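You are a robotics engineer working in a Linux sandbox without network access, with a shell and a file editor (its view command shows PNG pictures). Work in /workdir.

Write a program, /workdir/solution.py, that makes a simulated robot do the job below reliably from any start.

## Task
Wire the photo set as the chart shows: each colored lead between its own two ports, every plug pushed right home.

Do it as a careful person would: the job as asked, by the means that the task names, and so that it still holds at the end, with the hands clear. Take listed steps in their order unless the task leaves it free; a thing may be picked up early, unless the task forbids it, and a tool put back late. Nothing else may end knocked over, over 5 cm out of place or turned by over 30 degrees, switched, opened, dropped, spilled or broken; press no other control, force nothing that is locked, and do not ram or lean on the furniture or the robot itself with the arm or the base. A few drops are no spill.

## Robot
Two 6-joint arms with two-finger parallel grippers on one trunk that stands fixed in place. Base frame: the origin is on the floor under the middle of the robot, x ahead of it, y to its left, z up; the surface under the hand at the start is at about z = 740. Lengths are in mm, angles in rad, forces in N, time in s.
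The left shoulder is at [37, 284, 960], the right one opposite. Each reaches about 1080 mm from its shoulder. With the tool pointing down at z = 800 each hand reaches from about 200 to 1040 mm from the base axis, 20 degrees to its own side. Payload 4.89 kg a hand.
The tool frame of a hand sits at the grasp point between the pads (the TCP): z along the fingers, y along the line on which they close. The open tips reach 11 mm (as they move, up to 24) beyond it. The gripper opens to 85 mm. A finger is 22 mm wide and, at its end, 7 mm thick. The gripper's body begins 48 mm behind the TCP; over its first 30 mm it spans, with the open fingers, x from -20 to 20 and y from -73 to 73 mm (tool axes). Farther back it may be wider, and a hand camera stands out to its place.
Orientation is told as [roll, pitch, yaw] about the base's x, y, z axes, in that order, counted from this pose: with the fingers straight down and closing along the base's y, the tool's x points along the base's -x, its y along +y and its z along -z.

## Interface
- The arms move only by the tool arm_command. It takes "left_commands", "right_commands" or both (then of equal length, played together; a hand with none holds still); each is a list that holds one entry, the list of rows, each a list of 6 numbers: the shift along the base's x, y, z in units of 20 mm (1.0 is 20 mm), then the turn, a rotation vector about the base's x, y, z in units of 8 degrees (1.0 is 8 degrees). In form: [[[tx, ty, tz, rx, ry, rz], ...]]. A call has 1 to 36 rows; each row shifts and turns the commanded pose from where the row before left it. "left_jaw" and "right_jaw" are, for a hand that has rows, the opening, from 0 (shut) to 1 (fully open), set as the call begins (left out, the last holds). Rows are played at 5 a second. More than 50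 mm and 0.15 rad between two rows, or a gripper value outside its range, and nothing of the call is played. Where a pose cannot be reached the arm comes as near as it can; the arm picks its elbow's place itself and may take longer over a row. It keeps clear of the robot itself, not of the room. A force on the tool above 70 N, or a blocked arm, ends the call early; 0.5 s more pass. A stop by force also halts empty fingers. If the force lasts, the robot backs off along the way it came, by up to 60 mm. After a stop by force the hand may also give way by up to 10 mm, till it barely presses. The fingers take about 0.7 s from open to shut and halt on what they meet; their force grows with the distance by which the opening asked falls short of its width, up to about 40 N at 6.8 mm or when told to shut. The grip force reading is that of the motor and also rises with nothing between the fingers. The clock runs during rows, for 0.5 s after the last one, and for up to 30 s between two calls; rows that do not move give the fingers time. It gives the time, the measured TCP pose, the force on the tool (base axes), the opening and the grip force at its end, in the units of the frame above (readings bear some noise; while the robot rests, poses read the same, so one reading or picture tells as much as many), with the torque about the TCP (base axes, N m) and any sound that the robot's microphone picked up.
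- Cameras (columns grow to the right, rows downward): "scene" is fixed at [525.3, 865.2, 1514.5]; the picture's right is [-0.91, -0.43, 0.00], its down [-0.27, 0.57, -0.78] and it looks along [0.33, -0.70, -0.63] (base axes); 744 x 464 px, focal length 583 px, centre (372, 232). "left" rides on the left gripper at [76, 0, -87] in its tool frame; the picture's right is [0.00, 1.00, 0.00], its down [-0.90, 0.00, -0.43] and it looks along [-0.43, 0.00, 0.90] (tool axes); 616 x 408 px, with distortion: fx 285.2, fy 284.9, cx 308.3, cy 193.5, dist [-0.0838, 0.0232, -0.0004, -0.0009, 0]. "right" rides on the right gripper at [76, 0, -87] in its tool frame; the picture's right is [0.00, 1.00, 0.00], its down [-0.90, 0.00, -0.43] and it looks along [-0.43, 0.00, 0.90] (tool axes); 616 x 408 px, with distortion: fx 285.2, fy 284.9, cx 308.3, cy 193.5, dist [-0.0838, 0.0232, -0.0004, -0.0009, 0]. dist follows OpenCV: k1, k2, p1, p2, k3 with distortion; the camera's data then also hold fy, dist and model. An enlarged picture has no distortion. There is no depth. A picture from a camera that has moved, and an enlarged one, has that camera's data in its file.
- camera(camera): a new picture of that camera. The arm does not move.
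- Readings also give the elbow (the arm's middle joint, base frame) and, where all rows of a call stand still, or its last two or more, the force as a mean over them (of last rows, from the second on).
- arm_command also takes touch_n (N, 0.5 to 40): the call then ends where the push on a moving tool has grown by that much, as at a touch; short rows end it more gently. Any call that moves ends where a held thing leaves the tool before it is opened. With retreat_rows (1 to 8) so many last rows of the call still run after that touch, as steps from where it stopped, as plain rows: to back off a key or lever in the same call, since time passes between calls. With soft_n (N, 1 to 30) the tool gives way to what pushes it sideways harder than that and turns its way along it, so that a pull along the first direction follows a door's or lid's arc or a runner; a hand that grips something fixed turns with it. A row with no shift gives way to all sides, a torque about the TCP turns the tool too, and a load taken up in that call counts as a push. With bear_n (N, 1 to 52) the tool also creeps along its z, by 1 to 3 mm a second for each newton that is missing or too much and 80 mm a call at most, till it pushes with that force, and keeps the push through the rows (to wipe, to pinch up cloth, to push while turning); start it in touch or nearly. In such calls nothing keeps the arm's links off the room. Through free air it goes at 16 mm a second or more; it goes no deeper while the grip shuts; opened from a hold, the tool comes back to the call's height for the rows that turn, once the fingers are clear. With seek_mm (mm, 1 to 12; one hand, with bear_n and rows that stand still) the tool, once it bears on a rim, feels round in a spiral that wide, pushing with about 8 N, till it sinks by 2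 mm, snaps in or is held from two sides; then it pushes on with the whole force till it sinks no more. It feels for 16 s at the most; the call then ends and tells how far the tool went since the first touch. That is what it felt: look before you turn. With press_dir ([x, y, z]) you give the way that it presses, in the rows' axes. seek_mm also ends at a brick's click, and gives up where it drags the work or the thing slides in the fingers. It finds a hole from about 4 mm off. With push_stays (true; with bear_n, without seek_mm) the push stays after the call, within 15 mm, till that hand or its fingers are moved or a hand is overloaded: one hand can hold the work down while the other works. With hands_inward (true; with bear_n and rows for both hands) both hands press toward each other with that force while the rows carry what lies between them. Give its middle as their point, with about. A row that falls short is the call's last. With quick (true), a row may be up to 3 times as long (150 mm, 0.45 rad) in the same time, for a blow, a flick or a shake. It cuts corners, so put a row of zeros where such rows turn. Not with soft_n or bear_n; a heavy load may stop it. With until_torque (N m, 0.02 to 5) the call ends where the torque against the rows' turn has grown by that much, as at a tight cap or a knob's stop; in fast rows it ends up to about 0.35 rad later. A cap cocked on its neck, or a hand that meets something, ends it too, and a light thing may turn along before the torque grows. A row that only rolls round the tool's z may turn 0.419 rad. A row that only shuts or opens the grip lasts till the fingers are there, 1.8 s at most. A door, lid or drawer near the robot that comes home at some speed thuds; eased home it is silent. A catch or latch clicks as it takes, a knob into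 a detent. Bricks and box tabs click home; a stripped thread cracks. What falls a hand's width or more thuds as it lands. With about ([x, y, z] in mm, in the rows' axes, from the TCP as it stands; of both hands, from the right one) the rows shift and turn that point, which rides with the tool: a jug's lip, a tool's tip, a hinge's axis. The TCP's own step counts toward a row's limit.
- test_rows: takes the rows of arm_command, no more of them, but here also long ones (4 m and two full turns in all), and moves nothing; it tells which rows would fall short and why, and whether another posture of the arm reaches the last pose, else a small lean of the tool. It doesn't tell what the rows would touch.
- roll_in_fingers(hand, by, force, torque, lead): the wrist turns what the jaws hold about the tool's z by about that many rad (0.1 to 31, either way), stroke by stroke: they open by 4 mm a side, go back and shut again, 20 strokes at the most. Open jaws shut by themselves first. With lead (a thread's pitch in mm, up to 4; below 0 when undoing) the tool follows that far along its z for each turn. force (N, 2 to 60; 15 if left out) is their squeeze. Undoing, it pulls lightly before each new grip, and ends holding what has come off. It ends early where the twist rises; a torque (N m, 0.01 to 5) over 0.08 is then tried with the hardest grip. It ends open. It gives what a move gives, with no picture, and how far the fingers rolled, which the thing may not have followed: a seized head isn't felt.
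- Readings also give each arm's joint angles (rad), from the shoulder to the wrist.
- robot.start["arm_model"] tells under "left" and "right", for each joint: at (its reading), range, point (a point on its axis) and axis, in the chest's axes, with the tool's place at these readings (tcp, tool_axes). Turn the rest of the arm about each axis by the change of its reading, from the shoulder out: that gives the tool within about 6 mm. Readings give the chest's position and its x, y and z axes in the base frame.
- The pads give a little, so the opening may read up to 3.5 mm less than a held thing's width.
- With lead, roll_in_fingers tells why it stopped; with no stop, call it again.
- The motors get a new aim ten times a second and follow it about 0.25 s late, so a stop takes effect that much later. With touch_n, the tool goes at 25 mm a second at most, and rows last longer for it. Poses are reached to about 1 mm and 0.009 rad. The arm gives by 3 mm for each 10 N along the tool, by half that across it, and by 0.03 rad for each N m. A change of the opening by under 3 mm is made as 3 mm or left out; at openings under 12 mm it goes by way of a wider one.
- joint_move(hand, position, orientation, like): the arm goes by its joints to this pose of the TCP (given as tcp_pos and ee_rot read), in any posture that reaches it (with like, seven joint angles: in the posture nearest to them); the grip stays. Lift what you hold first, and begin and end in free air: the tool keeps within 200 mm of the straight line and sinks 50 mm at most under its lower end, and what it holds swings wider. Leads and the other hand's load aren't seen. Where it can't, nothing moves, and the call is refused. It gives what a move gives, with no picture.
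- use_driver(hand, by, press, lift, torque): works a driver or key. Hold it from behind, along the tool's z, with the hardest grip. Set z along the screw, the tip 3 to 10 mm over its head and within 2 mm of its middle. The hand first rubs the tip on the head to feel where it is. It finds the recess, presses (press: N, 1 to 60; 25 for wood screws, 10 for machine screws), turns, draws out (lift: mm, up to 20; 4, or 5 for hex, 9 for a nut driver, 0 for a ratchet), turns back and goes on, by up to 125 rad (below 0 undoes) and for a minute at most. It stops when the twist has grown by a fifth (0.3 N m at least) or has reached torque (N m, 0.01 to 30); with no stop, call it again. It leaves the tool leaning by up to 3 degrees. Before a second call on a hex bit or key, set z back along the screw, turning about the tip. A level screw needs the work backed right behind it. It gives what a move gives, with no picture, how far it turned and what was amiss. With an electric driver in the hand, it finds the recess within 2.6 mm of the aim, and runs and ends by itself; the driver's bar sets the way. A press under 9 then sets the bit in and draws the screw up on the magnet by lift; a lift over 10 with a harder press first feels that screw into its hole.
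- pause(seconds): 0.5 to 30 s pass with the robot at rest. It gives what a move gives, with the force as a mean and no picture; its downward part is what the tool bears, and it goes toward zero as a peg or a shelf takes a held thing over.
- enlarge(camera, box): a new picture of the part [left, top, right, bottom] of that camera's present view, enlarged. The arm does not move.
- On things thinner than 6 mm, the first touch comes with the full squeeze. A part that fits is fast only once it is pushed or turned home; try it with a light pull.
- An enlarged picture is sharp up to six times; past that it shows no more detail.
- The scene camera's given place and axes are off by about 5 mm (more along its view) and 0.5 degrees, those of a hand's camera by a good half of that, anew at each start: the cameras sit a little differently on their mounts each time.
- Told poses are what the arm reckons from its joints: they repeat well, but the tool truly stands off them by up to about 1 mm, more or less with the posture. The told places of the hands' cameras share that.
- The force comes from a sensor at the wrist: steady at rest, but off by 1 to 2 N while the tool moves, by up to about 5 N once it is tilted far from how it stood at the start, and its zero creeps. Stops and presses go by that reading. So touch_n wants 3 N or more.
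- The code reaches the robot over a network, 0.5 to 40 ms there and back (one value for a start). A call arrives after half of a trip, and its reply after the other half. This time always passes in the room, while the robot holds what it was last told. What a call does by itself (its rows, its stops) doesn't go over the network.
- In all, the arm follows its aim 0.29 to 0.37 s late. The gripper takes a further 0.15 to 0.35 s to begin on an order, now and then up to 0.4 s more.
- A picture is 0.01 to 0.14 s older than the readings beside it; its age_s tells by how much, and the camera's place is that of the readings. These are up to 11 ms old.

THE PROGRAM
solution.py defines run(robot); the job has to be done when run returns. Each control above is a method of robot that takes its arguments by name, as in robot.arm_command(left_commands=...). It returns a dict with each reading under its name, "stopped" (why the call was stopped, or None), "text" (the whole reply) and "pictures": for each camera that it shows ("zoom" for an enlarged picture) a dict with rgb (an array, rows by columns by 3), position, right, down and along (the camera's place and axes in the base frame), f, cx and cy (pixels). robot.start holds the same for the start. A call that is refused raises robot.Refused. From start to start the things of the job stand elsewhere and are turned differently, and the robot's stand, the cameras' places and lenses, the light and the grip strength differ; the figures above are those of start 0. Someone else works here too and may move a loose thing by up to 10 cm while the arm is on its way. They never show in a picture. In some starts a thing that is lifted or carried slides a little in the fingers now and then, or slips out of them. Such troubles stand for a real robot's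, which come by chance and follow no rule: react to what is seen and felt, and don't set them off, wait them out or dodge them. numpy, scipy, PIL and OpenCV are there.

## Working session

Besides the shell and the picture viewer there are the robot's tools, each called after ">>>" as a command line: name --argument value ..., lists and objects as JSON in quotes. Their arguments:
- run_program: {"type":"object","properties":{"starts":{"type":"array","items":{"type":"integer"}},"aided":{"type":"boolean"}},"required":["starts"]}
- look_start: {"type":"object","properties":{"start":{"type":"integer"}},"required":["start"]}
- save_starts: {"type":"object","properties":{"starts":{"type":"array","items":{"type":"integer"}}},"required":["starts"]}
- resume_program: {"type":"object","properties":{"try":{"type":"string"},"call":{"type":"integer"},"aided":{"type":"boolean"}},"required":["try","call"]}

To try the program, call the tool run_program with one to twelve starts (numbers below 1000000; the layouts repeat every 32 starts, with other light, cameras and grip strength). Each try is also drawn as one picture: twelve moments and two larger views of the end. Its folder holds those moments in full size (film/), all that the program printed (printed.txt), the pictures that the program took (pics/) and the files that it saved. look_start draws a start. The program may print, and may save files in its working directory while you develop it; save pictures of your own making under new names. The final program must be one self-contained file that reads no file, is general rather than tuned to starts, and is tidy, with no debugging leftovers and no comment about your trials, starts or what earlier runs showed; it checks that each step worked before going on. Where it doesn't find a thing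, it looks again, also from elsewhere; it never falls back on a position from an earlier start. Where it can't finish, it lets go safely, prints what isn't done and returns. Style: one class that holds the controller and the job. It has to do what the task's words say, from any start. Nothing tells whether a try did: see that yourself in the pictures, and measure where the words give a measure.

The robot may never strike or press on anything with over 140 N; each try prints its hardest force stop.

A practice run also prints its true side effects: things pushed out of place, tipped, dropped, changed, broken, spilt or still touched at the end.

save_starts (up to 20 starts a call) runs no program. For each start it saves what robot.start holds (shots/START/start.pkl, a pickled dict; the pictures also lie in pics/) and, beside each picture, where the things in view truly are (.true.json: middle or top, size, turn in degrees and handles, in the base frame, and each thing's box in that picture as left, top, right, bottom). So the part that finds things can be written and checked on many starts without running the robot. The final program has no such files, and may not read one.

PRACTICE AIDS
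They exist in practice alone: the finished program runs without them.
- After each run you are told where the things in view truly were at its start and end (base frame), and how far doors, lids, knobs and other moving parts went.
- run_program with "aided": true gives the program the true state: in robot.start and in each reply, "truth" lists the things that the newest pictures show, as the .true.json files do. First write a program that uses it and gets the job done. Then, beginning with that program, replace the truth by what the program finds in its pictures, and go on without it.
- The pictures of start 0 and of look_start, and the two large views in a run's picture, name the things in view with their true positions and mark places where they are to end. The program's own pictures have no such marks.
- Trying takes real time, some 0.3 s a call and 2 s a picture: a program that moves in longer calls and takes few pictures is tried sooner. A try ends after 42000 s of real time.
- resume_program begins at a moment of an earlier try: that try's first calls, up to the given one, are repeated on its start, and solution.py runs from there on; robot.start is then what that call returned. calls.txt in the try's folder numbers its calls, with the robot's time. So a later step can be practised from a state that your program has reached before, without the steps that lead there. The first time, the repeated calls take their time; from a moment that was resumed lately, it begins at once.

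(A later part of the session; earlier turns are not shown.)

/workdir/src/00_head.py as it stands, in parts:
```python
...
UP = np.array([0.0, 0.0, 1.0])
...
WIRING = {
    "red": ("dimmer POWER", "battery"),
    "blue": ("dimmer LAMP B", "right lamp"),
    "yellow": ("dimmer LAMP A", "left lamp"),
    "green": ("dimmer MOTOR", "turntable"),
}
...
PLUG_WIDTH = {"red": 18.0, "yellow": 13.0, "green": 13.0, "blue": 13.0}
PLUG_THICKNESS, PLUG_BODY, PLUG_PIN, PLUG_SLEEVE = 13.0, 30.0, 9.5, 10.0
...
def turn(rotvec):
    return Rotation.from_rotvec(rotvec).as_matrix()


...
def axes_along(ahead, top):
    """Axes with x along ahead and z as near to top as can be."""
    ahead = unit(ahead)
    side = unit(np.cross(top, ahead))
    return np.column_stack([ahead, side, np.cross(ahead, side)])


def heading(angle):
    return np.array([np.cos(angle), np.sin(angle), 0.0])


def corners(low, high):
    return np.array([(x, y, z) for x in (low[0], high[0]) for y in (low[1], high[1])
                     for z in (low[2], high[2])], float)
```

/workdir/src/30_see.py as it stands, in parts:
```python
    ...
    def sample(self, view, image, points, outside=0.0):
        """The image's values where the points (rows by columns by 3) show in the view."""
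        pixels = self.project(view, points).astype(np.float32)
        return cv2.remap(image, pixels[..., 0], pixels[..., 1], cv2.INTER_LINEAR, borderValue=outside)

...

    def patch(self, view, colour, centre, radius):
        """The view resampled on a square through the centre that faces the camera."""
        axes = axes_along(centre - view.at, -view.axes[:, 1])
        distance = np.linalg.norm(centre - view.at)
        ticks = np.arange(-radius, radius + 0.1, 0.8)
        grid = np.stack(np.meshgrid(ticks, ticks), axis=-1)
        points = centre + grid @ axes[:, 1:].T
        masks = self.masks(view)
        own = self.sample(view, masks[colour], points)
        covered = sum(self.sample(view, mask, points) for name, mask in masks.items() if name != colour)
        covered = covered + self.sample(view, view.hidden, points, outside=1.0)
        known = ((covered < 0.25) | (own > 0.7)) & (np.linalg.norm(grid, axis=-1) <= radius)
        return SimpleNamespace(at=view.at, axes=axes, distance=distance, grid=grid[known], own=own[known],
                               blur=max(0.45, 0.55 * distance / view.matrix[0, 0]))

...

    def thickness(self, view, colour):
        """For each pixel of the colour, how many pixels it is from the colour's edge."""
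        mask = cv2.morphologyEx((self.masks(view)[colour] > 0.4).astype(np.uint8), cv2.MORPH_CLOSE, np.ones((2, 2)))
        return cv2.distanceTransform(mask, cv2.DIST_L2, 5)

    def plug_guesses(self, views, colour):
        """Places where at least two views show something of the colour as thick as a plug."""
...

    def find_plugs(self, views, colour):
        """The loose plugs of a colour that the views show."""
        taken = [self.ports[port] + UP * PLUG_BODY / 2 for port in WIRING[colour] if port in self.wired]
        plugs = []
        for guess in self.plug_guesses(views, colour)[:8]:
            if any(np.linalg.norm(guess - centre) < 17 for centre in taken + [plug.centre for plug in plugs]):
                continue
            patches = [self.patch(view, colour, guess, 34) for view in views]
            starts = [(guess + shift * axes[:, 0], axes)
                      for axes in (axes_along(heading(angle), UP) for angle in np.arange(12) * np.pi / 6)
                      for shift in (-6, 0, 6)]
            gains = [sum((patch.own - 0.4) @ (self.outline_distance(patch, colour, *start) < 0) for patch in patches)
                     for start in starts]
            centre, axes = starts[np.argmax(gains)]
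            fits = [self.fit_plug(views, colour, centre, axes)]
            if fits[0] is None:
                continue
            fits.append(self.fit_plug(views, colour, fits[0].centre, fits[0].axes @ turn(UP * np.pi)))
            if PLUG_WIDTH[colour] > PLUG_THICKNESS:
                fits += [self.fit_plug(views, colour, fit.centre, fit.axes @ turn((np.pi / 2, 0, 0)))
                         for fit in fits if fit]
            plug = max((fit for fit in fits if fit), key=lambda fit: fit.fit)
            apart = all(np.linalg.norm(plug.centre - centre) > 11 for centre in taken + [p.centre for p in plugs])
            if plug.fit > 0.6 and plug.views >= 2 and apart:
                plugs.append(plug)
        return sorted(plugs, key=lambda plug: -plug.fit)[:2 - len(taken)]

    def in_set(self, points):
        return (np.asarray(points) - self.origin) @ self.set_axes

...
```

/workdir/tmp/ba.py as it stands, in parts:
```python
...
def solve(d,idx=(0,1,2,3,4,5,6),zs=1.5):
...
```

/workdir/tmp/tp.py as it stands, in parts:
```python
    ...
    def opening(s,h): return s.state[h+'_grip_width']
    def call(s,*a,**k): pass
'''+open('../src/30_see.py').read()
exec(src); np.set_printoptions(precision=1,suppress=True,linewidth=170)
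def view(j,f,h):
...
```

```bash
cd /workdir/src; python3 - <<'E'
s=open('30_see.py').read()
a=s.index('    def patch(self'); b=s.index('    def thickness(')
s=s[:a]+'''    def patches(self, views, colour, centre, radius):
        """The views, each resampled on a disc through the centre that faces its camera."""
        ticks = np.arange(-radius, radius + 0.1, 0.8)
        grid = np.stack(np.meshgrid(ticks, ticks), axis=-1)
        patches = []
        for view in views:
            axes = axes_along(centre - view.at, -view.axes[:, 1])
            distance = np.linalg.norm(centre - view.at)
            points = centre + grid @ axes[:, 1:].T
            masks = self.masks(view)
            own = self.sample(view, masks[colour], points)
            covered = sum(self.sample(view, mask, points) for name, mask in masks.items() if name != colour)
            covered = covered + self.sample(view, view.hidden, points, outside=1.0)
            known = ((covered < 0.25) | (own > 0.7)) & (np.linalg.norm(grid, axis=-1) <= radius)
            if np.sum(own[known] > 0.5) > 80:
                patches.append(SimpleNamespace(
                    at=view.at, axes=axes, distance=distance, grid=grid[known], own=own[known],
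                    blur=max(0.45, 0.6 * distance / view.matrix[0, 0]), play=0.3 + 0.002 * distance))
        return patches

    @staticmethod
    def outline_distance(patch, grid, size, centre, axes):
        """Signed distance of points of the patch from the outline of a plug's body and sleeve."""
        rounding = 1.8
        half = np.array([PLUG_BODY, *size]) / 2
        model = np.vstack([corners(rounding - half, half - rounding),
                           (-half[0], 0, 0), (-half[0] - PLUG_SLEEVE - 4, 0, 0)])
        local = (centre + model @ axes.T - patch.at) @ patch.axes
        scale = patch.distance / local[:, 0]
        flat = local[:, 1:] * scale[:, None]
        hull = flat[cv2.convexHull(flat[:8].astype(np.float32), returnPoints=False)[:, 0]]
        edges = np.roll(hull, -1, axis=0) - hull
        normals = edges[:, ::-1] * (1, -1) / (np.linalg.norm(edges, axis=1, keepdims=True) + 1e-9)
        between = normals + np.roll(normals, 1, axis=0)
        normals = np.vstack([normals, between / (np.linalg.norm(between, axis=1, keepdims=True) + 1e-9)])
        body = (grid @ normals.T - (hull @ normals.T).max(axis=0)).max(axis=1) - rounding * scale[:8].mean()
        run = flat[9] - flat[8]
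        share = np.clip((grid - flat[8]) @ run / (run @ run + 1e-6), 0, 1)
        sleeve = np.linalg.norm(grid - flat[8] - share[:, None] * run, axis=1) - (4.0 - 2.1 * share) * scale[8]
        return np.minimum(body, sleeve)

    def fit_plug(self, patches, size, centre, axes, spread):
        """Move a plug's model till its outline fits all patches, each of which may shift a little.

        A plug's x points to its pin; size is its width along y and its thickness along z.
        The spread says, in these axes, how far the first guess may be off in place and turn.
        """
        prior = 1 / np.r_[spread, np.repeat([patch.play for patch in patches], 2)] ** 2
        nudges = np.diag([0.1, 0.1, 0.1, 0.005, 0.005, 0.005])
        x = np.zeros(len(prior))
        for least_blur in (3, 3, 2, 2, 1.5, 1, 1, 0, 0, 0, 0, 0):
            poses = [(centre + axes @ y[:3], axes @ turn(y[3:])) for y in (x[:6], *(x[:6] + nudges))]
            normal, pull, cost, filled, stray = np.diag(prior), -prior * x, prior @ x ** 2, [], []
            for number, patch in enumerate(patches):
                columns = np.r_[:6, 6 + 2 * number, 7 + 2 * number]
                grid, blur = patch.grid + x[columns[6:]], 1.5 * max(patch.blur, least_blur)
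                distance = self.outline_distance(patch, grid, size, *poses[0])
                edge = np.tanh(distance / blur)
                weight = 0.25 / patch.blur
                miss = 0.5 - 0.5 * edge - patch.own
                band = np.abs(distance) < 2.5 * blur
                moved = [self.outline_distance(patch, grid[band], size, *pose) for pose in poses[1:]]
                moved += [self.outline_distance(patch, grid[band] + shift, size, *poses[0]) for shift in np.eye(2) / 10]
                slopes = (np.array(moved) - distance[band]) / np.r_[nudges.diagonal(), 0.1, 0.1][:, None]
                slopes *= -0.5 * (1 - edge[band] ** 2) / blur
                normal[np.ix_(columns, columns)] += weight * slopes @ slopes.T
                pull[columns] -= weight * slopes @ miss[band]
                cost += weight * miss @ miss
                filled.append(patch.own[distance < -0.7].sum() / max(60, np.sum(distance < -0.7)))
                stray.append(patch.own[(distance > 1.5) & (distance < 4)].sum() / np.sum(patch.own > 0.5))
            x += np.linalg.solve(normal + np.diag(0.05 * normal.diagonal()), pull)
        return SimpleNamespace(size=size, centre=poses[0][0], axes=poses[0][1], cost=cost,
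                               fit=min(filled) - np.mean(stray))

    def fit_loose_plug(self, views, colour, guess):
        """The plug that lies near the guess, as two views or more show it, or None."""
        patches = self.patches(views, colour, guess, 36)
        if len(patches) < 2:
            return None
        flat = (PLUG_WIDTH[colour], PLUG_THICKNESS)
        starts = [(guess + shift * heading(angle), axes_along(heading(angle), UP))
                  for angle in np.arange(12) * np.pi / 6 for shift in (-6, 0, 6)]
        centre, axes = max(starts, key=lambda start: sum(
            (patch.own - 0.4) @ (self.outline_distance(patch, patch.grid, flat, *start) < 0) for patch in patches))
        free = (8, 8, 8, 0.1, 0.4, 0.4)
        first = self.fit_plug(patches, flat, centre, axes, free)
        plug = min((self.fit_plug(patches, size, first.centre, first.axes @ turn(UP * end), free)
                    for size in {flat, flat[::-1]} for end in (0, np.pi)), key=lambda fit: fit.cost)
        rest = self.origin[2] + plug.size[1] / 2
        plug.flat = False
        if plug.centre[2] < rest + 10 and abs(plug.axes[2, 0]) < 0.45:
            lying = self.fit_plug(patches, plug.size, np.r_[plug.centre[:2], rest],
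                                  axes_along(plug.axes[:, 0] * (1, 1, 0), UP), (8, 8, 0.7, 0.05, 0.03, 0.4))
            self.note("flat", colour, round(lying.cost - plug.cost, 1), round(plug.centre[2] - rest, 1), round(plug.axes[2, 0], 2))
            if lying.cost < plug.cost + 25:
                plug, lying.flat = lying, True
        plug.colour = colour
        return plug if plug.fit > 0.6 else None

'''+s[b:]
a=s.index('    def find_plugs('); b=s.index('    def in_set(')
s=s[:a]+'''    def find_plugs(self, views, colour):
        """The loose plugs of a colour that the views show."""
        seated = [self.ports[port] + UP * PLUG_BODY / 2 for port in WIRING[colour] if port in self.wired]
        plugs = []

        def apart(point, gap):
            return all(np.linalg.norm(point - other) > gap for other in seated + [plug.centre for plug in plugs])

        for guess in self.plug_guesses(views, colour)[:8]:
            if apart(guess, 17):
                found = self.fit_loose_plug(views, colour, guess)
                if found and apart(found.centre, 11):
                    plugs.append(found)
        return sorted(plugs, key=lambda plug: -plug.fit)[:2 - len(seated)]

'''+s[b:]
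open('30_see.py','w').write(s)
E
cd ../tmp; sed -i 's/    def call(s,\*a,\*\*k): pass/    def call(s,*a,**k): pass\n    def note(s,*a): N.append(a[2:])/; s/^exec(src);/N=[]; exec(src);/' tp.py; echo "N=np.array(N); print(N[np.argsort(-N[:,0])[:8]].tolist())" >> tp.py; python3 tp.py
```

```text
0 [8, 8, 6, 7, 8, 7, 6, 8] 0.19 [788.4 -20.8 741.4] 8 mean [-0.9  0.5  1.9  0.3  0.2 -0.3 92. ] max [1.8 1.8 2.  1.  0.7 4.4] 80.0 t 1.6 10.6
1 [8, 7, 8, 7, 8, 7, 7, 7] 0.15 [789.2  29.6 739.7] 8 mean [-0.5  0.4 -0.1  0.4 -0.   0.5 91.7] max [1.1 2.2 1.1 2.  0.4 5. ] 79.0 t 1.6 7.1
12 [8, 6, 7, 8, 8, 6, 0, 6] 0.12 [787.6  79.9 740.3] 8 mean [-1.3 -0.4  0.9  0.4 -0.6 -1.6 92.4] max [2.  1.1 2.8 1.7 1.3 5.1] 89.0 t 1.5 6.9
17 [8, 8, 8, 7, 8, 8, 7, 7] 0.15 [787.3  29.8 739.2] 8 mean [-1.2 -0.2 -0.5  0.2  0.  -1.2 93.2] max [1.9 1.1 0.7 1.1 1.  3.2] 86.0 t 1.7 6.5
19 [8, 8, 8, 7, 8, 7, 7, 7] 0.14 [788.   28.6 740.2] 8 mean [-0.4 -0.4  0.2  2.1  0.3 -4.3 94.3] max [ 1.8  1.   4.3 11.4  0.7 21.9] 87.0 t 1.6 8.0
24 [8, 0, 7, 8, 8, 7, 0, 5] 0.11 [787.7 129.7 740.3] 8 mean [-0.9  0.2  0.8  0.1  0.2 -0.9 90.7] max [1.6 0.6 1.2 1.7 0.6 4. ] 87.0 t 1.4 6.7
25 [8, 6, 7, 8, 8, 8, 0, 6] 0.15 [788.9  78.7 740.5] 8 mean [-0.9  0.4  1.1 -0.3  0.1 -2.2 93.1] max [1.7 2.2 1.6 1.7 0.6 5.5] 90.0 t 1.3 7.9
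29 [8, 8, 8, 7, 8, 8, 7, 7] 0.24 [789.1  30.8 740.7] 8 mean [-0.6 -0.1  1.  -0.5  0.3 -1.3 94.9] max [2.3 1.9 1.3 1.7 1.  5.2] 91.0 t 1.5 6.9
3 [8, 7, 8, 7, 8, 8, 7, 7] 0.16 [787.1  30.2 740.2] 8 mean [-0.5 -0.4  0.6  0.2  0.  -2.6 95.3] max [1.8 1.5 0.9 1.4 0.7 5.2] 93.0 t 1.4 6.1
30 [8, 8, 8, 7, 8, 8, 7, 7] 0.30 [787.3  29.7 740.8] 8 mean [-0.6 -0.2  1.4  0.2  0.6 -1.1 95.1] max [1.4 0.7 1.6 1.1 1.3 5.5] 92.0 t 1.5 5.9
6 [8, 8, 8, 7, 8, 8, 7, 7] 0.18 [788.6  29.8 740.4] 8 mean [-1.2 -0.1  1.1 -0.5 -0.3 -0.5 88.4] max [1.8 1.5 3.1 3.3 0.9 4.3] 62.0 t 1.5 6.5
7 [8, 8, 8, 7, 8, 7, 7, 7] 0.22 [789.   29.4 741.3] 8 mean [-1.   0.3  1.8 -0.2  0.  -1.4 92.2] max [1.7 2.  2.  1.9 0.7 4.6] 87.0 t 1.8 6.8
[[39.0, -2.0, 0.01], [38.0, -2.0, 0.03], [37.0, -1.7, 0.01], [16.8, 5.5, -0.07], [10.2, -1.7, -0.07], [9.7, -1.2, 0.06], [9.1, 0.0, 0.01], [9.0, 1.4, -0.02]]
```

```bash
cd /workdir && ls -la . src tmp runs | head -120 && cat src/00_head.py
```

```text
.:
total 40
drwxr-xr-x  8 agent agent 4096 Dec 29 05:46 .
drwxr-xr-x 22 root  root  4096 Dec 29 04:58 ..
drwxr-xr-x  2 agent agent 4096 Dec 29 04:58 pics
drwxr-xr-x 19 agent agent 4096 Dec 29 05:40 runs
drwxr-xr-x 34 agent agent 4096 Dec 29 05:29 shots
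-rw-r--r--  1 agent agent 6958 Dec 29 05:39 solution.py
drwxr-xr-x  2 agent agent 4096 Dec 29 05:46 src
drwxr-xr-x  3 agent agent 4096 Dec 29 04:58 start0
drwxr-xr-x  2 agent agent 4096 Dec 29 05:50 tmp

runs:
total 76
drwxr-xr-x 19 agent agent 4096 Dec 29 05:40 .
drwxr-xr-x  8 agent agent 4096 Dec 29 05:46 ..
drwxr-xr-x  3 agent agent 4096 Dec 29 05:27 002_start1
drwxr-xr-x  4 agent agent 4096 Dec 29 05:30 004_start0
drwxr-xr-x  4 agent agent 4096 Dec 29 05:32 005_start0
drwxr-xr-x  4 agent agent 4096 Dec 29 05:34 006_start0
drwxr-xr-x  4 agent agent 4096 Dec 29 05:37 007_start0
drwxr-xr-x  4 agent agent 4096 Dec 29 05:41 008_start0
drwxr-xr-x  4 agent agent 4096 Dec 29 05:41 008_start1
drwxr-xr-x  4 agent agent 4096 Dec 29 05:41 008_start12
drwxr-xr-x  4 agent agent 4096 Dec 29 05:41 008_start17
drwxr-xr-x  4 agent agent 4096 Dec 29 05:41 008_start19
drwxr-xr-x  4 agent agent 4096 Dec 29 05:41 008_start24
drwxr-xr-x  4 agent agent 4096 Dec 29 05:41 008_start25
drwxr-xr-x  4 agent agent 4096 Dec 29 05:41 008_start29
drwxr-xr-x  4 agent agent 4096 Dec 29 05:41 008_start3
drwxr-xr-x  4 agent agent 4096 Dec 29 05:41 008_start30
drwxr-xr-x  4 agent agent 4096 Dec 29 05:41 008_start6
drwxr-xr-x  4 agent agent 4096 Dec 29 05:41 008_start7

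src:
total 32
drwxr-xr-x 2 agent agent  4096 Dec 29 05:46 .
drwxr-xr-x 8 agent agent  4096 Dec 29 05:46 ..
-rw-r--r-- 1 agent agent  3341 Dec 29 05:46 00_head.py
-rw-r--r-- 1 agent agent 19397 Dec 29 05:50 30_see.py

tmp:
total 24420
drwxr-xr-x 2 agent agent    4096 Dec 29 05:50 .
drwxr-xr-x 8 agent agent    4096 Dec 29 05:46 ..
-rw-r--r-- 1 agent agent    2412 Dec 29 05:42 ba.py
-rw-r--r-- 1 agent agent    3664 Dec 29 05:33 base.py
-rw-r--r-- 1 agent agent    6173 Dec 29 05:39 base2.py
-rw-r--r-- 1 agent agent    4629 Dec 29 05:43 cal.pkl
-rw-r--r-- 1 agent agent    1446 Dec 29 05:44 col.py
-rw-r--r-- 1 agent agent     668 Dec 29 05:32 geo.py
-rw-r--r-- 1 agent agent    1299 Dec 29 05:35 kin.py
-rw-r--r-- 1 agent agent 4163809 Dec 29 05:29 m0.png
-rw-r--r-- 1 agent agent 4250108 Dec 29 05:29 m1.png
-rw-r--r-- 1 agent agent 4372960 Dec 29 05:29 m2.png
-rw-r--r-- 1 agent agent 4103251 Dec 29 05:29 m3.png
-rw-r--r-- 1 agent agent     478 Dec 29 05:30 mm.py
-rw-r--r-- 1 agent agent     494 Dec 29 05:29 mont.py
-rw-r--r-- 1 agent agent    1040 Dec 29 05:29 mont2.py
-rw-r--r-- 1 agent agent    1396 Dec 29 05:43 ov.py
-rw-r--r-- 1 agent agent    2185 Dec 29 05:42 ports.py
-rw-r--r-- 1 agent agent 2695098 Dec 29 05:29 t0.png
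-rw-r--r-- 1 agent agent 2706253 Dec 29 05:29 t1.png
-rw-r--r-- 1 agent agent     382 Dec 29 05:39 t1.py
-rw-r--r-- 1 agent agent    1547 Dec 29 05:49 t2.py
-rw-r--r-- 1 agent agent    1847 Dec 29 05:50 tp.py
-rw-r--r-- 1 agent agent 2629336 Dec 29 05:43 v.png
"""Wire the photo set: each coloured lead between the two ports that the chart gives it.

The ports face up and the plugs lie flat, so a plug is taken with the hand slanted, turned
upright, measured in the fingers by both hand cameras and then felt into its port.
Lengths are in mm, angles in rad, forces in N.
"""
from types import SimpleNamespace

import cv2
import numpy as np
from scipy import ndimage
from scipy.optimize import least_squares
from scipy.spatial.transform import Rotation

HANDS = ("left", "right")
SIDE = {"left": 1, "right": -1}
OTHER = {"left": "right", "right": "left"}
UP = np.array([0.0, 0.0, 1.0])
TABLE_Z = 740.0
BOX_HEIGHT = 34.5

# The set's own frame: origin amid the dimmer's ports, x toward the backdrop, y to the left.
PORTS = {
    "dimmer LAMP A": (0, 72), "dimmer MOTOR": (0, 24),
    "dimmer POWER": (0, -24), "dimmer LAMP B": (0, -72),
    "left lamp": (127, 200), "turntable": (109, 40),
    "battery": (125, -115), "right lamp": (127, -250),
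}
WIRING = {
    "red": ("dimmer POWER", "battery"),
    "blue": ("dimmer LAMP B", "right lamp"),
    "yellow": ("dimmer LAMP A", "left lamp"),
    "green": ("dimmer MOTOR", "turntable"),
}
# What stands on the table, as x from, x to, y from, y to, height.
FURNITURE = np.array([
    (-38, 27, -97, 97, 35), (-19, 7, -121, 121, 7),            # dimmer and its lugs
    (95, 256, 170, 230, 35), (163, 187, 146, 254, 7),          # left lamp
    (95, 256, -280, -220, 35), (163, 187, -304, -196, 7),      # right lamp
    (188, 282, 175, 225, 150), (188, 282, -275, -225, 150),    # lamp heads
    (78, 180, 12, 68, 35), (112, 138, -13, 93, 7),             # turntable's motor
    (170, 310, -28, 108, 45), (195, 290, -40, 85, 142),        # turntable and mug
    (92, 198, -148, -82, 35), (132, 158, -172, -58, 7),        # battery
    (315, 470, -190, 230, 260), (255, 480, 225, 660, 290),     # backdrop and chart
], float)
TABLE_FRONT = -165.0

# Hue (degrees), its tolerance and the saturation of each lead, against a grey table.
COLOURS = {"red": (2, 13, 0.75), "yellow": (51, 8, 0.78), "green": (112, 30, 0.52), "blue": (218, 13, 0.65)}
PLUG_WIDTH = {"red": 18.0, "yellow": 13.0, "green": 13.0, "blue": 13.0}
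PLUG_THICKNESS, PLUG_BODY, PLUG_PIN, PLUG_SLEEVE = 13.0, 30.0, 9.5, 10.0
CORD_REACH = 350.0

TOOL_DOWN = np.diag([-1.0, 1.0, -1.0])
CAMERA_AT = np.array([76.0, 0.0, -87.0])
CAMERA_TILT = np.arctan2(0.43, 0.90)
FINGER_HEEL = np.array([-11.0, 0.0, 24.0])
FULL_OPENING = 85.0


class Setback(Exception):
    """A step did not work; the job looks again and tries anew."""


def unit(v):
    return np.asarray(v, float) / np.linalg.norm(v)


def turn(rotvec):
    return Rotation.from_rotvec(rotvec).as_matrix()


def turn_between(a, b):
    """The rotation vector that takes the axes a to the axes b."""
    return Rotation.from_matrix(b @ np.swapaxes(a, -1, -2)).as_rotvec()


def axes_along(ahead, top):
    """Axes with x along ahead and z as near to top as can be."""
    ahead = unit(ahead)
    side = unit(np.cross(top, ahead))
    return np.column_stack([ahead, side, np.cross(ahead, side)])


def heading(angle):
    return np.array([np.cos(angle), np.sin(angle), 0.0])


def corners(low, high):
    return np.array([(x, y, z) for x in (low[0], high[0]) for y in (low[1], high[1])
                     for z in (low[2], high[2])], float)
```

```bash
cd /workdir && cat src/30_see.py
```

```text
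    # ------------------------------------------------------------------ pictures

    def make_view(self, camera, picture):
        """A picture with its camera's data and with where the grippers stood."""
        view = SimpleNamespace(
            camera=camera, rgb=picture["rgb"], told_at=np.array(picture["position"], float),
            told_axes=np.column_stack([picture["right"], picture["down"], picture["along"]]),
            matrix=np.array([[picture["f"], 0, picture["cx"] - 0.5],
                             [0, picture.get("fy", picture["f"]), picture["cy"] - 0.5], [0, 0, 1]]),
            dist=np.array(picture.get("dist", np.zeros(5)), float), masks=None,
            grippers=[(*self.pose(hand), self.opening(hand)) for hand in HANDS])
        self.place_view(view, self.mount[camera])
        return view

    @staticmethod
    def place_view(view, mount):
        view.at = view.told_at + view.told_axes @ mount[:3]
        view.axes = view.told_axes @ turn(mount[3:])

    def take(self, camera):
        self.call("camera", camera=camera)
        view = self.make_view(camera, self.state["pictures"][camera])
        pixels = view.rgb[::3, ::3].reshape(-1, 3).astype(float)
        bright = pixels.max(axis=1)
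        grey = (pixels.min(axis=1) > 0.67 * bright) & (bright >= np.median(bright))
        if grey.mean() > 0.05:
            self.white[camera] = np.median(pixels[grey], axis=0)
        view.white = self.white[camera]
        return view

    def take_enlarged(self, camera, point, radius):
        """An enlarged picture of what lies within radius of the point, or None if out of view."""
        wide = self.wide_view(camera)
        middle = self.project(wide, point)
        half = max(35.0, radius * wide.matrix[0, 0] / np.linalg.norm(point - wide.at)) * np.array([1.5, 1.0])
        size = np.array(wide.rgb.shape[1::-1])
        if np.any(middle < 0) or np.any(middle > size):
            return None
        half = np.minimum(half, size / 2)
        middle = np.clip(middle, half, size - half)
        self.call("enlarge", camera=camera, box=[int(v) for v in (*(middle - half), *(middle + half))])
        view = self.make_view(camera, self.state["pictures"]["zoom"])
        view.white = self.white[camera]
        return view

    def wide_view(self, hand):
        """The geometry of a hand's camera as it stands now, without a new picture."""
        picture = dict(self.robot.start["pictures"][hand])
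        tcp, axes = self.pose(hand)
        sin, cos = np.sin(CAMERA_TILT), np.cos(CAMERA_TILT)
        picture.update(position=tcp + axes @ CAMERA_AT, right=axes[:, 1],
                       down=axes @ (-cos, 0, -sin), along=axes @ (-sin, 0, cos))
        return self.make_view(hand, picture)

    @staticmethod
    def project(view, points):
        local = (np.asarray(points, float) - view.at) @ view.axes
        depth = np.maximum(local[..., 2], 1.0)
        x, y = (np.clip(local[..., i] / depth, -2, 2) for i in (0, 1))
        k1, k2, p1, p2, k3 = view.dist
        r = x * x + y * y
        gain = 1 + r * (k1 + r * (k2 + r * k3))
        bent = np.stack([x * gain + 2 * p1 * x * y + p2 * (r + 2 * x * x),
                         y * gain + p1 * (r + 2 * y * y) + 2 * p2 * x * y], axis=-1)
        return bent * view.matrix.diagonal()[:2] + view.matrix[:2, 2]

    @staticmethod
    def rays(view, pixels):
        flat = cv2.undistortPoints(np.reshape(pixels, (-1, 1, 2)).astype(float), view.matrix, view.dist)[:, 0]
        return np.column_stack([flat, np.ones(len(flat))]) @ view.axes.T

    def sample(self, view, image, points, outside=0.0):
        """The image's values where the points (rows by columns by 3) show in the view."""
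        pixels = self.project(view, points).astype(np.float32)
        return cv2.remap(image, pixels[..., 0], pixels[..., 1], cv2.INTER_LINEAR, borderValue=outside)

    def masks(self, view):
        """How much each pixel is of each lead's colour, and which pixels a gripper may hide."""
        if view.masks is None:
            rgb = cv2.GaussianBlur(view.rgb.astype(np.float32), (0, 0), 0.6) / view.white.astype(np.float32)
            hue, saturation, value = cv2.split(cv2.cvtColor(rgb, cv2.COLOR_RGB2HSV))
            coloured = np.clip(saturation * value / 0.04 - 1, 0, 1)
            view.masks = {}
            for colour, (middle, width, full) in COLOURS.items():
                near = np.clip((width - np.abs((hue - middle + 180) % 360 - 180)) / 3 + 0.5, 0, 1)
                view.masks[colour] = near * coloured * np.clip((saturation / full - 0.3) / 0.45, 0, 1)
            hidden = np.zeros(hue.shape, np.uint8)
            for tcp, axes, opening in view.grippers:
                for block in self.gripper_blocks(opening):
                    points = tcp + block @ axes.T
                    if np.all((points - view.at) @ view.axes[:, 2] > 5):
                        cv2.fillConvexPoly(hidden, cv2.convexHull(self.project(view, points).astype(np.int32)), 1)
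            view.hidden = hidden.astype(np.float32)
        return view.masks

    @staticmethod
    def gripper_blocks(opening):
        """The gripper as convex blocks in the tool's frame, a little oversize."""
        half = opening / 2
        tip = 25.5 - 13 * (opening / FULL_OPENING) ** 2.3
        blocks = [corners((-22, -48, -105), (22, 48, -46))]
        for side in ((1, 1, 1), (1, -1, 1)):
            knuckle = corners((-16, half, tip - 50), (16, half + 36, tip - 38))
            blocks.append(corners((-12.5, half, tip - 40), (12.5, half + 9, tip)) * side)
            blocks.append(np.vstack([corners((-9, half + 7, tip - 20), (9, half + 14, tip - 6)), knuckle]) * side)
            blocks.append(np.vstack([knuckle, corners((-21, 5, -85), (21, 72, -60))]) * side)
        return blocks

    # ------------------------------------------------------------------ finding the ports

    def find_holes(self, view):
        """Solid dark spots in a bright surround, as points at the height of the boxes' tops."""
        step, start = 0.5, np.array([600.0, -480.0])
        x, y = np.meshgrid(np.arange(900) * step + start[0], np.arange(2000) * step + start[1], indexing="ij")
        top = np.stack([x, y, np.full_like(x, TABLE_Z + BOX_HEIGHT)], axis=-1)
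        grey = self.sample(view, view.rgb.max(axis=2).astype(np.float32), top)
        around = cv2.morphologyEx(grey, cv2.MORPH_CLOSE, np.ones((25, 25), np.uint8))
        count, labels, stats, _ = cv2.connectedComponentsWithStats(
            ((grey < 0.6 * around) & (around > 50)).astype(np.uint8))
        holes = []
        for label in range(1, count):
            left, first, width, height, area = stats[label]
            if not 15 < area * step ** 2 < 130 or max(width, height) * step > 19 or min(left, first) < 6:
                continue
            window = np.s_[first - 6:first + height + 6, left - 6:left + width + 6]
            spot = (labels[window] == label).astype(np.uint8)
            near = cv2.dilate(spot, np.ones((7, 7), np.uint8)) > 0
            ring = grey[window][(cv2.dilate(spot, np.ones((13, 13), np.uint8)) > 0) & ~near]
            white = np.median(ring)
            weight = np.clip(0.85 - grey[window] / max(white, 1), 0, 0.45) * near
            solid = area > 0.9 * cv2.contourArea(cv2.convexHull(np.argwhere(spot)))
            if solid and np.percentile(ring, 5) > 0.8 * white and weight.any():
                holes.append(start + step * (np.array(ndimage.center_of_mass(weight)) + (first - 6, left - 6)))
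        return np.reshape(holes, (-1, 2))

    def match_ports(self, view):
        """Which port each hole of the view is, by their pattern: port number -> point."""
        holes = self.find_holes(view) @ (1, 1j)
        pattern = np.array(list(PORTS.values())) @ (1, 1j)
        best_score, best = 4.5, {}
        for i, j in np.argwhere(~np.eye(len(holes), dtype=bool)):
            for a, b in zip(*np.triu_indices(len(pattern), 1)):
                factor = (holes[j] - holes[i]) / (pattern[b] - pattern[a])
                if abs(abs(factor) - 1) > 0.05 or abs(np.angle(factor)) > 0.8:
                    continue
                gaps = np.abs(((pattern - pattern[a]) * factor + holes[i])[:, None] - holes)
                hit = np.flatnonzero(gaps.min(axis=1) < 4)
                score = len(hit) - gaps.min(axis=1)[hit].sum() / 40
                if score > best_score:
                    best_score, best = score, {k: holes[gaps[k].argmin()] for k in hit}
        return {k: np.array([c.real, c.imag, TABLE_Z + BOX_HEIGHT]) for k, c in best.items()}

    def calibrate(self, sightings):
        """Fit the set's place, each port and both cameras' mounts to all sightings at once."""
        pattern = np.array([(x, y, 0.0) for x, y in PORTS.values()])
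        seen = [(view, list(found), self.project(view, list(found.values()))) for view, found in sightings]
        guess = np.median([p - pattern[k] for _, found in sightings for k, p in found.items()], axis=0)
        spread = np.r_[np.tile([2, 2, 4, 0.005, 0.005, 0.005], 2), np.tile([0.4, 0.4, 0.1], 8), 200, 200, 0.6, 0.3]
        start = np.r_[np.zeros(36), guess, 0]

        def places(x):
            return x[36:39] + (pattern + x[12:36].reshape(8, 3)) @ turn(UP * x[39]).T

        def misses(x):
            parts = [(x - start) / spread]
            for view, numbers, pixels in seen:
                self.place_view(view, x[:12].reshape(2, 6)[HANDS.index(view.camera)])
                parts.append((self.project(view, places(x)[numbers]) - pixels).ravel() / 0.5)
            return np.concatenate(parts)

        x = least_squares(misses, start, loss="soft_l1", f_scale=2.0, x_scale=np.minimum(spread, 2)).x
        self.mount = dict(zip(HANDS, x[:12].reshape(2, 6)))
        self.ports = dict(zip(PORTS, places(x)))
        self.origin, self.set_axes = x[36:39] - UP * BOX_HEIGHT, turn(UP * x[39])
        return np.median(np.abs(misses(x)[40:])) * 0.5

    # ------------------------------------------------------------------ finding the plugs

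    def patches(self, views, colour, centre, radius):
        """The views, each resampled on a disc through the centre that faces its camera."""
        ticks = np.arange(-radius, radius + 0.1, 0.8)
        grid = np.stack(np.meshgrid(ticks, ticks), axis=-1)
        patches = []
        for view in views:
            axes = axes_along(centre - view.at, -view.axes[:, 1])
            distance = np.linalg.norm(centre - view.at)
            points = centre + grid @ axes[:, 1:].T
            masks = self.masks(view)
            own = self.sample(view, masks[colour], points)
            covered = sum(self.sample(view, mask, points) for name, mask in masks.items() if name != colour)
            covered = covered + self.sample(view, view.hidden, points, outside=1.0)
            known = ((covered < 0.25) | (own > 0.7)) & (np.linalg.norm(grid, axis=-1) <= radius)
            if np.sum(own[known] > 0.5) > 80:
                patches.append(SimpleNamespace(
                    at=view.at, axes=axes, distance=distance, grid=grid[known], own=own[known],
                    blur=max(0.45, 0.6 * distance / view.matrix[0, 0]), play=0.3 + 0.002 * distance))
        return patches

    @staticmethod
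    def outline_distance(patch, grid, size, centre, axes):
        """Signed distance of points of the patch from the outline of a plug's body and sleeve."""
        rounding = 1.8
        half = np.array([PLUG_BODY, *size]) / 2
        model = np.vstack([corners(rounding - half, half - rounding),
                           (-half[0], 0, 0), (-half[0] - PLUG_SLEEVE - 4, 0, 0)])
        local = (centre + model @ axes.T - patch.at) @ patch.axes
        scale = patch.distance / local[:, 0]
        flat = local[:, 1:] * scale[:, None]
        hull = flat[cv2.convexHull(flat[:8].astype(np.float32), returnPoints=False)[:, 0]]
        edges = np.roll(hull, -1, axis=0) - hull
        normals = edges[:, ::-1] * (1, -1) / (np.linalg.norm(edges, axis=1, keepdims=True) + 1e-9)
        between = normals + np.roll(normals, 1, axis=0)
        normals = np.vstack([normals, between / (np.linalg.norm(between, axis=1, keepdims=True) + 1e-9)])
        body = (grid @ normals.T - (hull @ normals.T).max(axis=0)).max(axis=1) - rounding * scale[:8].mean()
        run = flat[9] - flat[8]
        share = np.clip((grid - flat[8]) @ run / (run @ run + 1e-6), 0, 1)
        sleeve = np.linalg.norm(grid - flat[8] - share[:, None] * run, axis=1) - (4.0 - 2.1 * share) * scale[8]
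        return np.minimum(body, sleeve)

    def fit_plug(self, patches, size, centre, axes, spread):
        """Move a plug's model till its outline fits all patches, each of which may shift a little.

        A plug's x points to its pin; size is its width along y and its thickness along z.
        The spread says, in these axes, how far the first guess may be off in place and turn.
        """
        prior = 1 / np.r_[spread, np.repeat([patch.play for patch in patches], 2)] ** 2
        nudges = np.diag([0.1, 0.1, 0.1, 0.005, 0.005, 0.005])
        x = np.zeros(len(prior))
        for least_blur in (3, 3, 2, 2, 1.5, 1, 1, 0, 0, 0, 0, 0):
            poses = [(centre + axes @ y[:3], axes @ turn(y[3:])) for y in (x[:6], *(x[:6] + nudges))]
            normal, pull, cost, filled, stray = np.diag(prior), -prior * x, prior @ x ** 2, [], []
            for number, patch in enumerate(patches):
                columns = np.r_[:6, 6 + 2 * number, 7 + 2 * number]
                grid, blur = patch.grid + x[columns[6:]], 1.5 * max(patch.blur, least_blur)
                distance = self.outline_distance(patch, grid, size, *poses[0])
                edge = np.tanh(distance / blur)
                weight = 0.25 / patch.blur
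                miss = 0.5 - 0.5 * edge - patch.own
                band = np.abs(distance) < 2.5 * blur
                moved = [self.outline_distance(patch, grid[band], size, *pose) for pose in poses[1:]]
                moved += [self.outline_distance(patch, grid[band] + shift, size, *poses[0]) for shift in np.eye(2) / 10]
                slopes = (np.array(moved) - distance[band]) / np.r_[nudges.diagonal(), 0.1, 0.1][:, None]
                slopes *= -0.5 * (1 - edge[band] ** 2) / blur
                normal[np.ix_(columns, columns)] += weight * slopes @ slopes.T
                pull[columns] -= weight * slopes @ miss[band]
                cost += weight * miss @ miss
                filled.append(patch.own[distance < -0.7].sum() / max(60, np.sum(distance < -0.7)))
                stray.append(patch.own[(distance > 1.5) & (distance < 4)].sum() / np.sum(patch.own > 0.5))
            x += np.linalg.solve(normal + np.diag(0.05 * normal.diagonal()), pull)
        return SimpleNamespace(size=size, centre=poses[0][0], axes=poses[0][1], cost=cost,
                               fit=min(filled) - np.mean(stray))

    def fit_loose_plug(self, views, colour, guess):
        """The plug that lies near the guess, as two views or more show it, or None."""
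        patches = self.patches(views, colour, guess, 36)
        if len(patches) < 2:
            return None
        flat = (PLUG_WIDTH[colour], PLUG_THICKNESS)
        starts = [(guess + shift * heading(angle), axes_along(heading(angle), UP))
                  for angle in np.arange(12) * np.pi / 6 for shift in (-6, 0, 6)]
        centre, axes = max(starts, key=lambda start: sum(
            (patch.own - 0.4) @ (self.outline_distance(patch, patch.grid, flat, *start) < 0) for patch in patches))
        free = (8, 8, 8, 0.1, 0.4, 0.4)
        first = self.fit_plug(patches, flat, centre, axes, free)
        plug = min((self.fit_plug(patches, size, first.centre, first.axes @ turn(UP * end), free)
                    for size in {flat, flat[::-1]} for end in (0, np.pi)), key=lambda fit: fit.cost)
        rest = self.origin[2] + plug.size[1] / 2
        plug.flat = False
        if plug.centre[2] < rest + 10 and abs(plug.axes[2, 0]) < 0.45:
            lying = self.fit_plug(patches, plug.size, np.r_[plug.centre[:2], rest],
                                  axes_along(plug.axes[:, 0] * (1, 1, 0), UP), (8, 8, 0.7, 0.05, 0.03, 0.4))
            self.note("flat", colour, round(lying.cost - plug.cost, 1), round(plug.centre[2] - rest, 1), round(plug.axes[2, 0], 2))
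            if lying.cost < plug.cost + 25:
                plug, lying.flat = lying, True
        plug.colour = colour
        return plug if plug.fit > 0.6 else None

    def thickness(self, view, colour):
        """For each pixel of the colour, how many pixels it is from the colour's edge."""
        mask = cv2.morphologyEx((self.masks(view)[colour] > 0.4).astype(np.uint8), cv2.MORPH_CLOSE, np.ones((2, 2)))
        return cv2.distanceTransform(mask, cv2.DIST_L2, 5)

    def plug_guesses(self, views, colour):
        """Places where at least two views show something of the colour as thick as a plug."""
        depths = [self.thickness(view, colour) for view in views]
        heights = self.origin[2] + np.arange(5, 90, 2.0)
        guesses = []
        for view, depth in zip(views, depths):
            rows, columns = np.nonzero((depth >= 2) & (depth == ndimage.maximum_filter(depth, 5)))
            if not len(rows):
                continue
            rays = self.rays(view, np.column_stack([columns, rows]))
            points = view.at + rays[:, None] * ((heights - view.at[2]) / np.minimum(rays[:, 2:], -0.05))[..., None]
            votes, doubts = 0, 0
            for other, other_depth in zip(views, depths):
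                scale = ((points - other.at) @ other.axes[:, 2]) / other.matrix[0, 0]
                inside = self.sample(other, other_depth, points) * scale
                visible = self.sample(other, other.hidden, points, outside=1.0) < 0.5
                votes = votes + np.where(inside > 3.8, np.minimum(inside, 6.5), 0)
                doubts = doubts + (visible & (inside < 1))
            score = np.where(votes > 7.5, votes - 4 * doubts - 0.02 * (heights - heights[0]), 0)
            guesses += [(row.max(), line[row.argmax()]) for row, line in zip(score, points) if row.max() > 4]
        kept = []
        for _, point in sorted(guesses, key=lambda guess: -guess[0]):
            if self.on_table(point, -60) and all(np.linalg.norm(point - other) > 14 for other in kept):
                kept.append(point)
        return kept

    def find_plugs(self, views, colour):
        """The loose plugs of a colour that the views show."""
        seated = [self.ports[port] + UP * PLUG_BODY / 2 for port in WIRING[colour] if port in self.wired]
        plugs = []

        def apart(point, gap):
            return all(np.linalg.norm(point - other) > gap for other in seated + [plug.centre for plug in plugs])

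        for guess in self.plug_guesses(views, colour)[:8]:
            if apart(guess, 17):
                found = self.fit_loose_plug(views, colour, guess)
                if found and apart(found.centre, 11):
                    plugs.append(found)
        return sorted(plugs, key=lambda plug: -plug.fit)[:2 - len(seated)]

    def in_set(self, points):
        return (np.asarray(points) - self.origin) @ self.set_axes

    def on_table(self, point, margin):
        """Whether the point is over the table in front of chart and backdrop."""
        x, y, _ = self.in_set(point)
        return TABLE_FRONT + margin < x < (250 if y > 200 else 330) and abs(y) < 600
```

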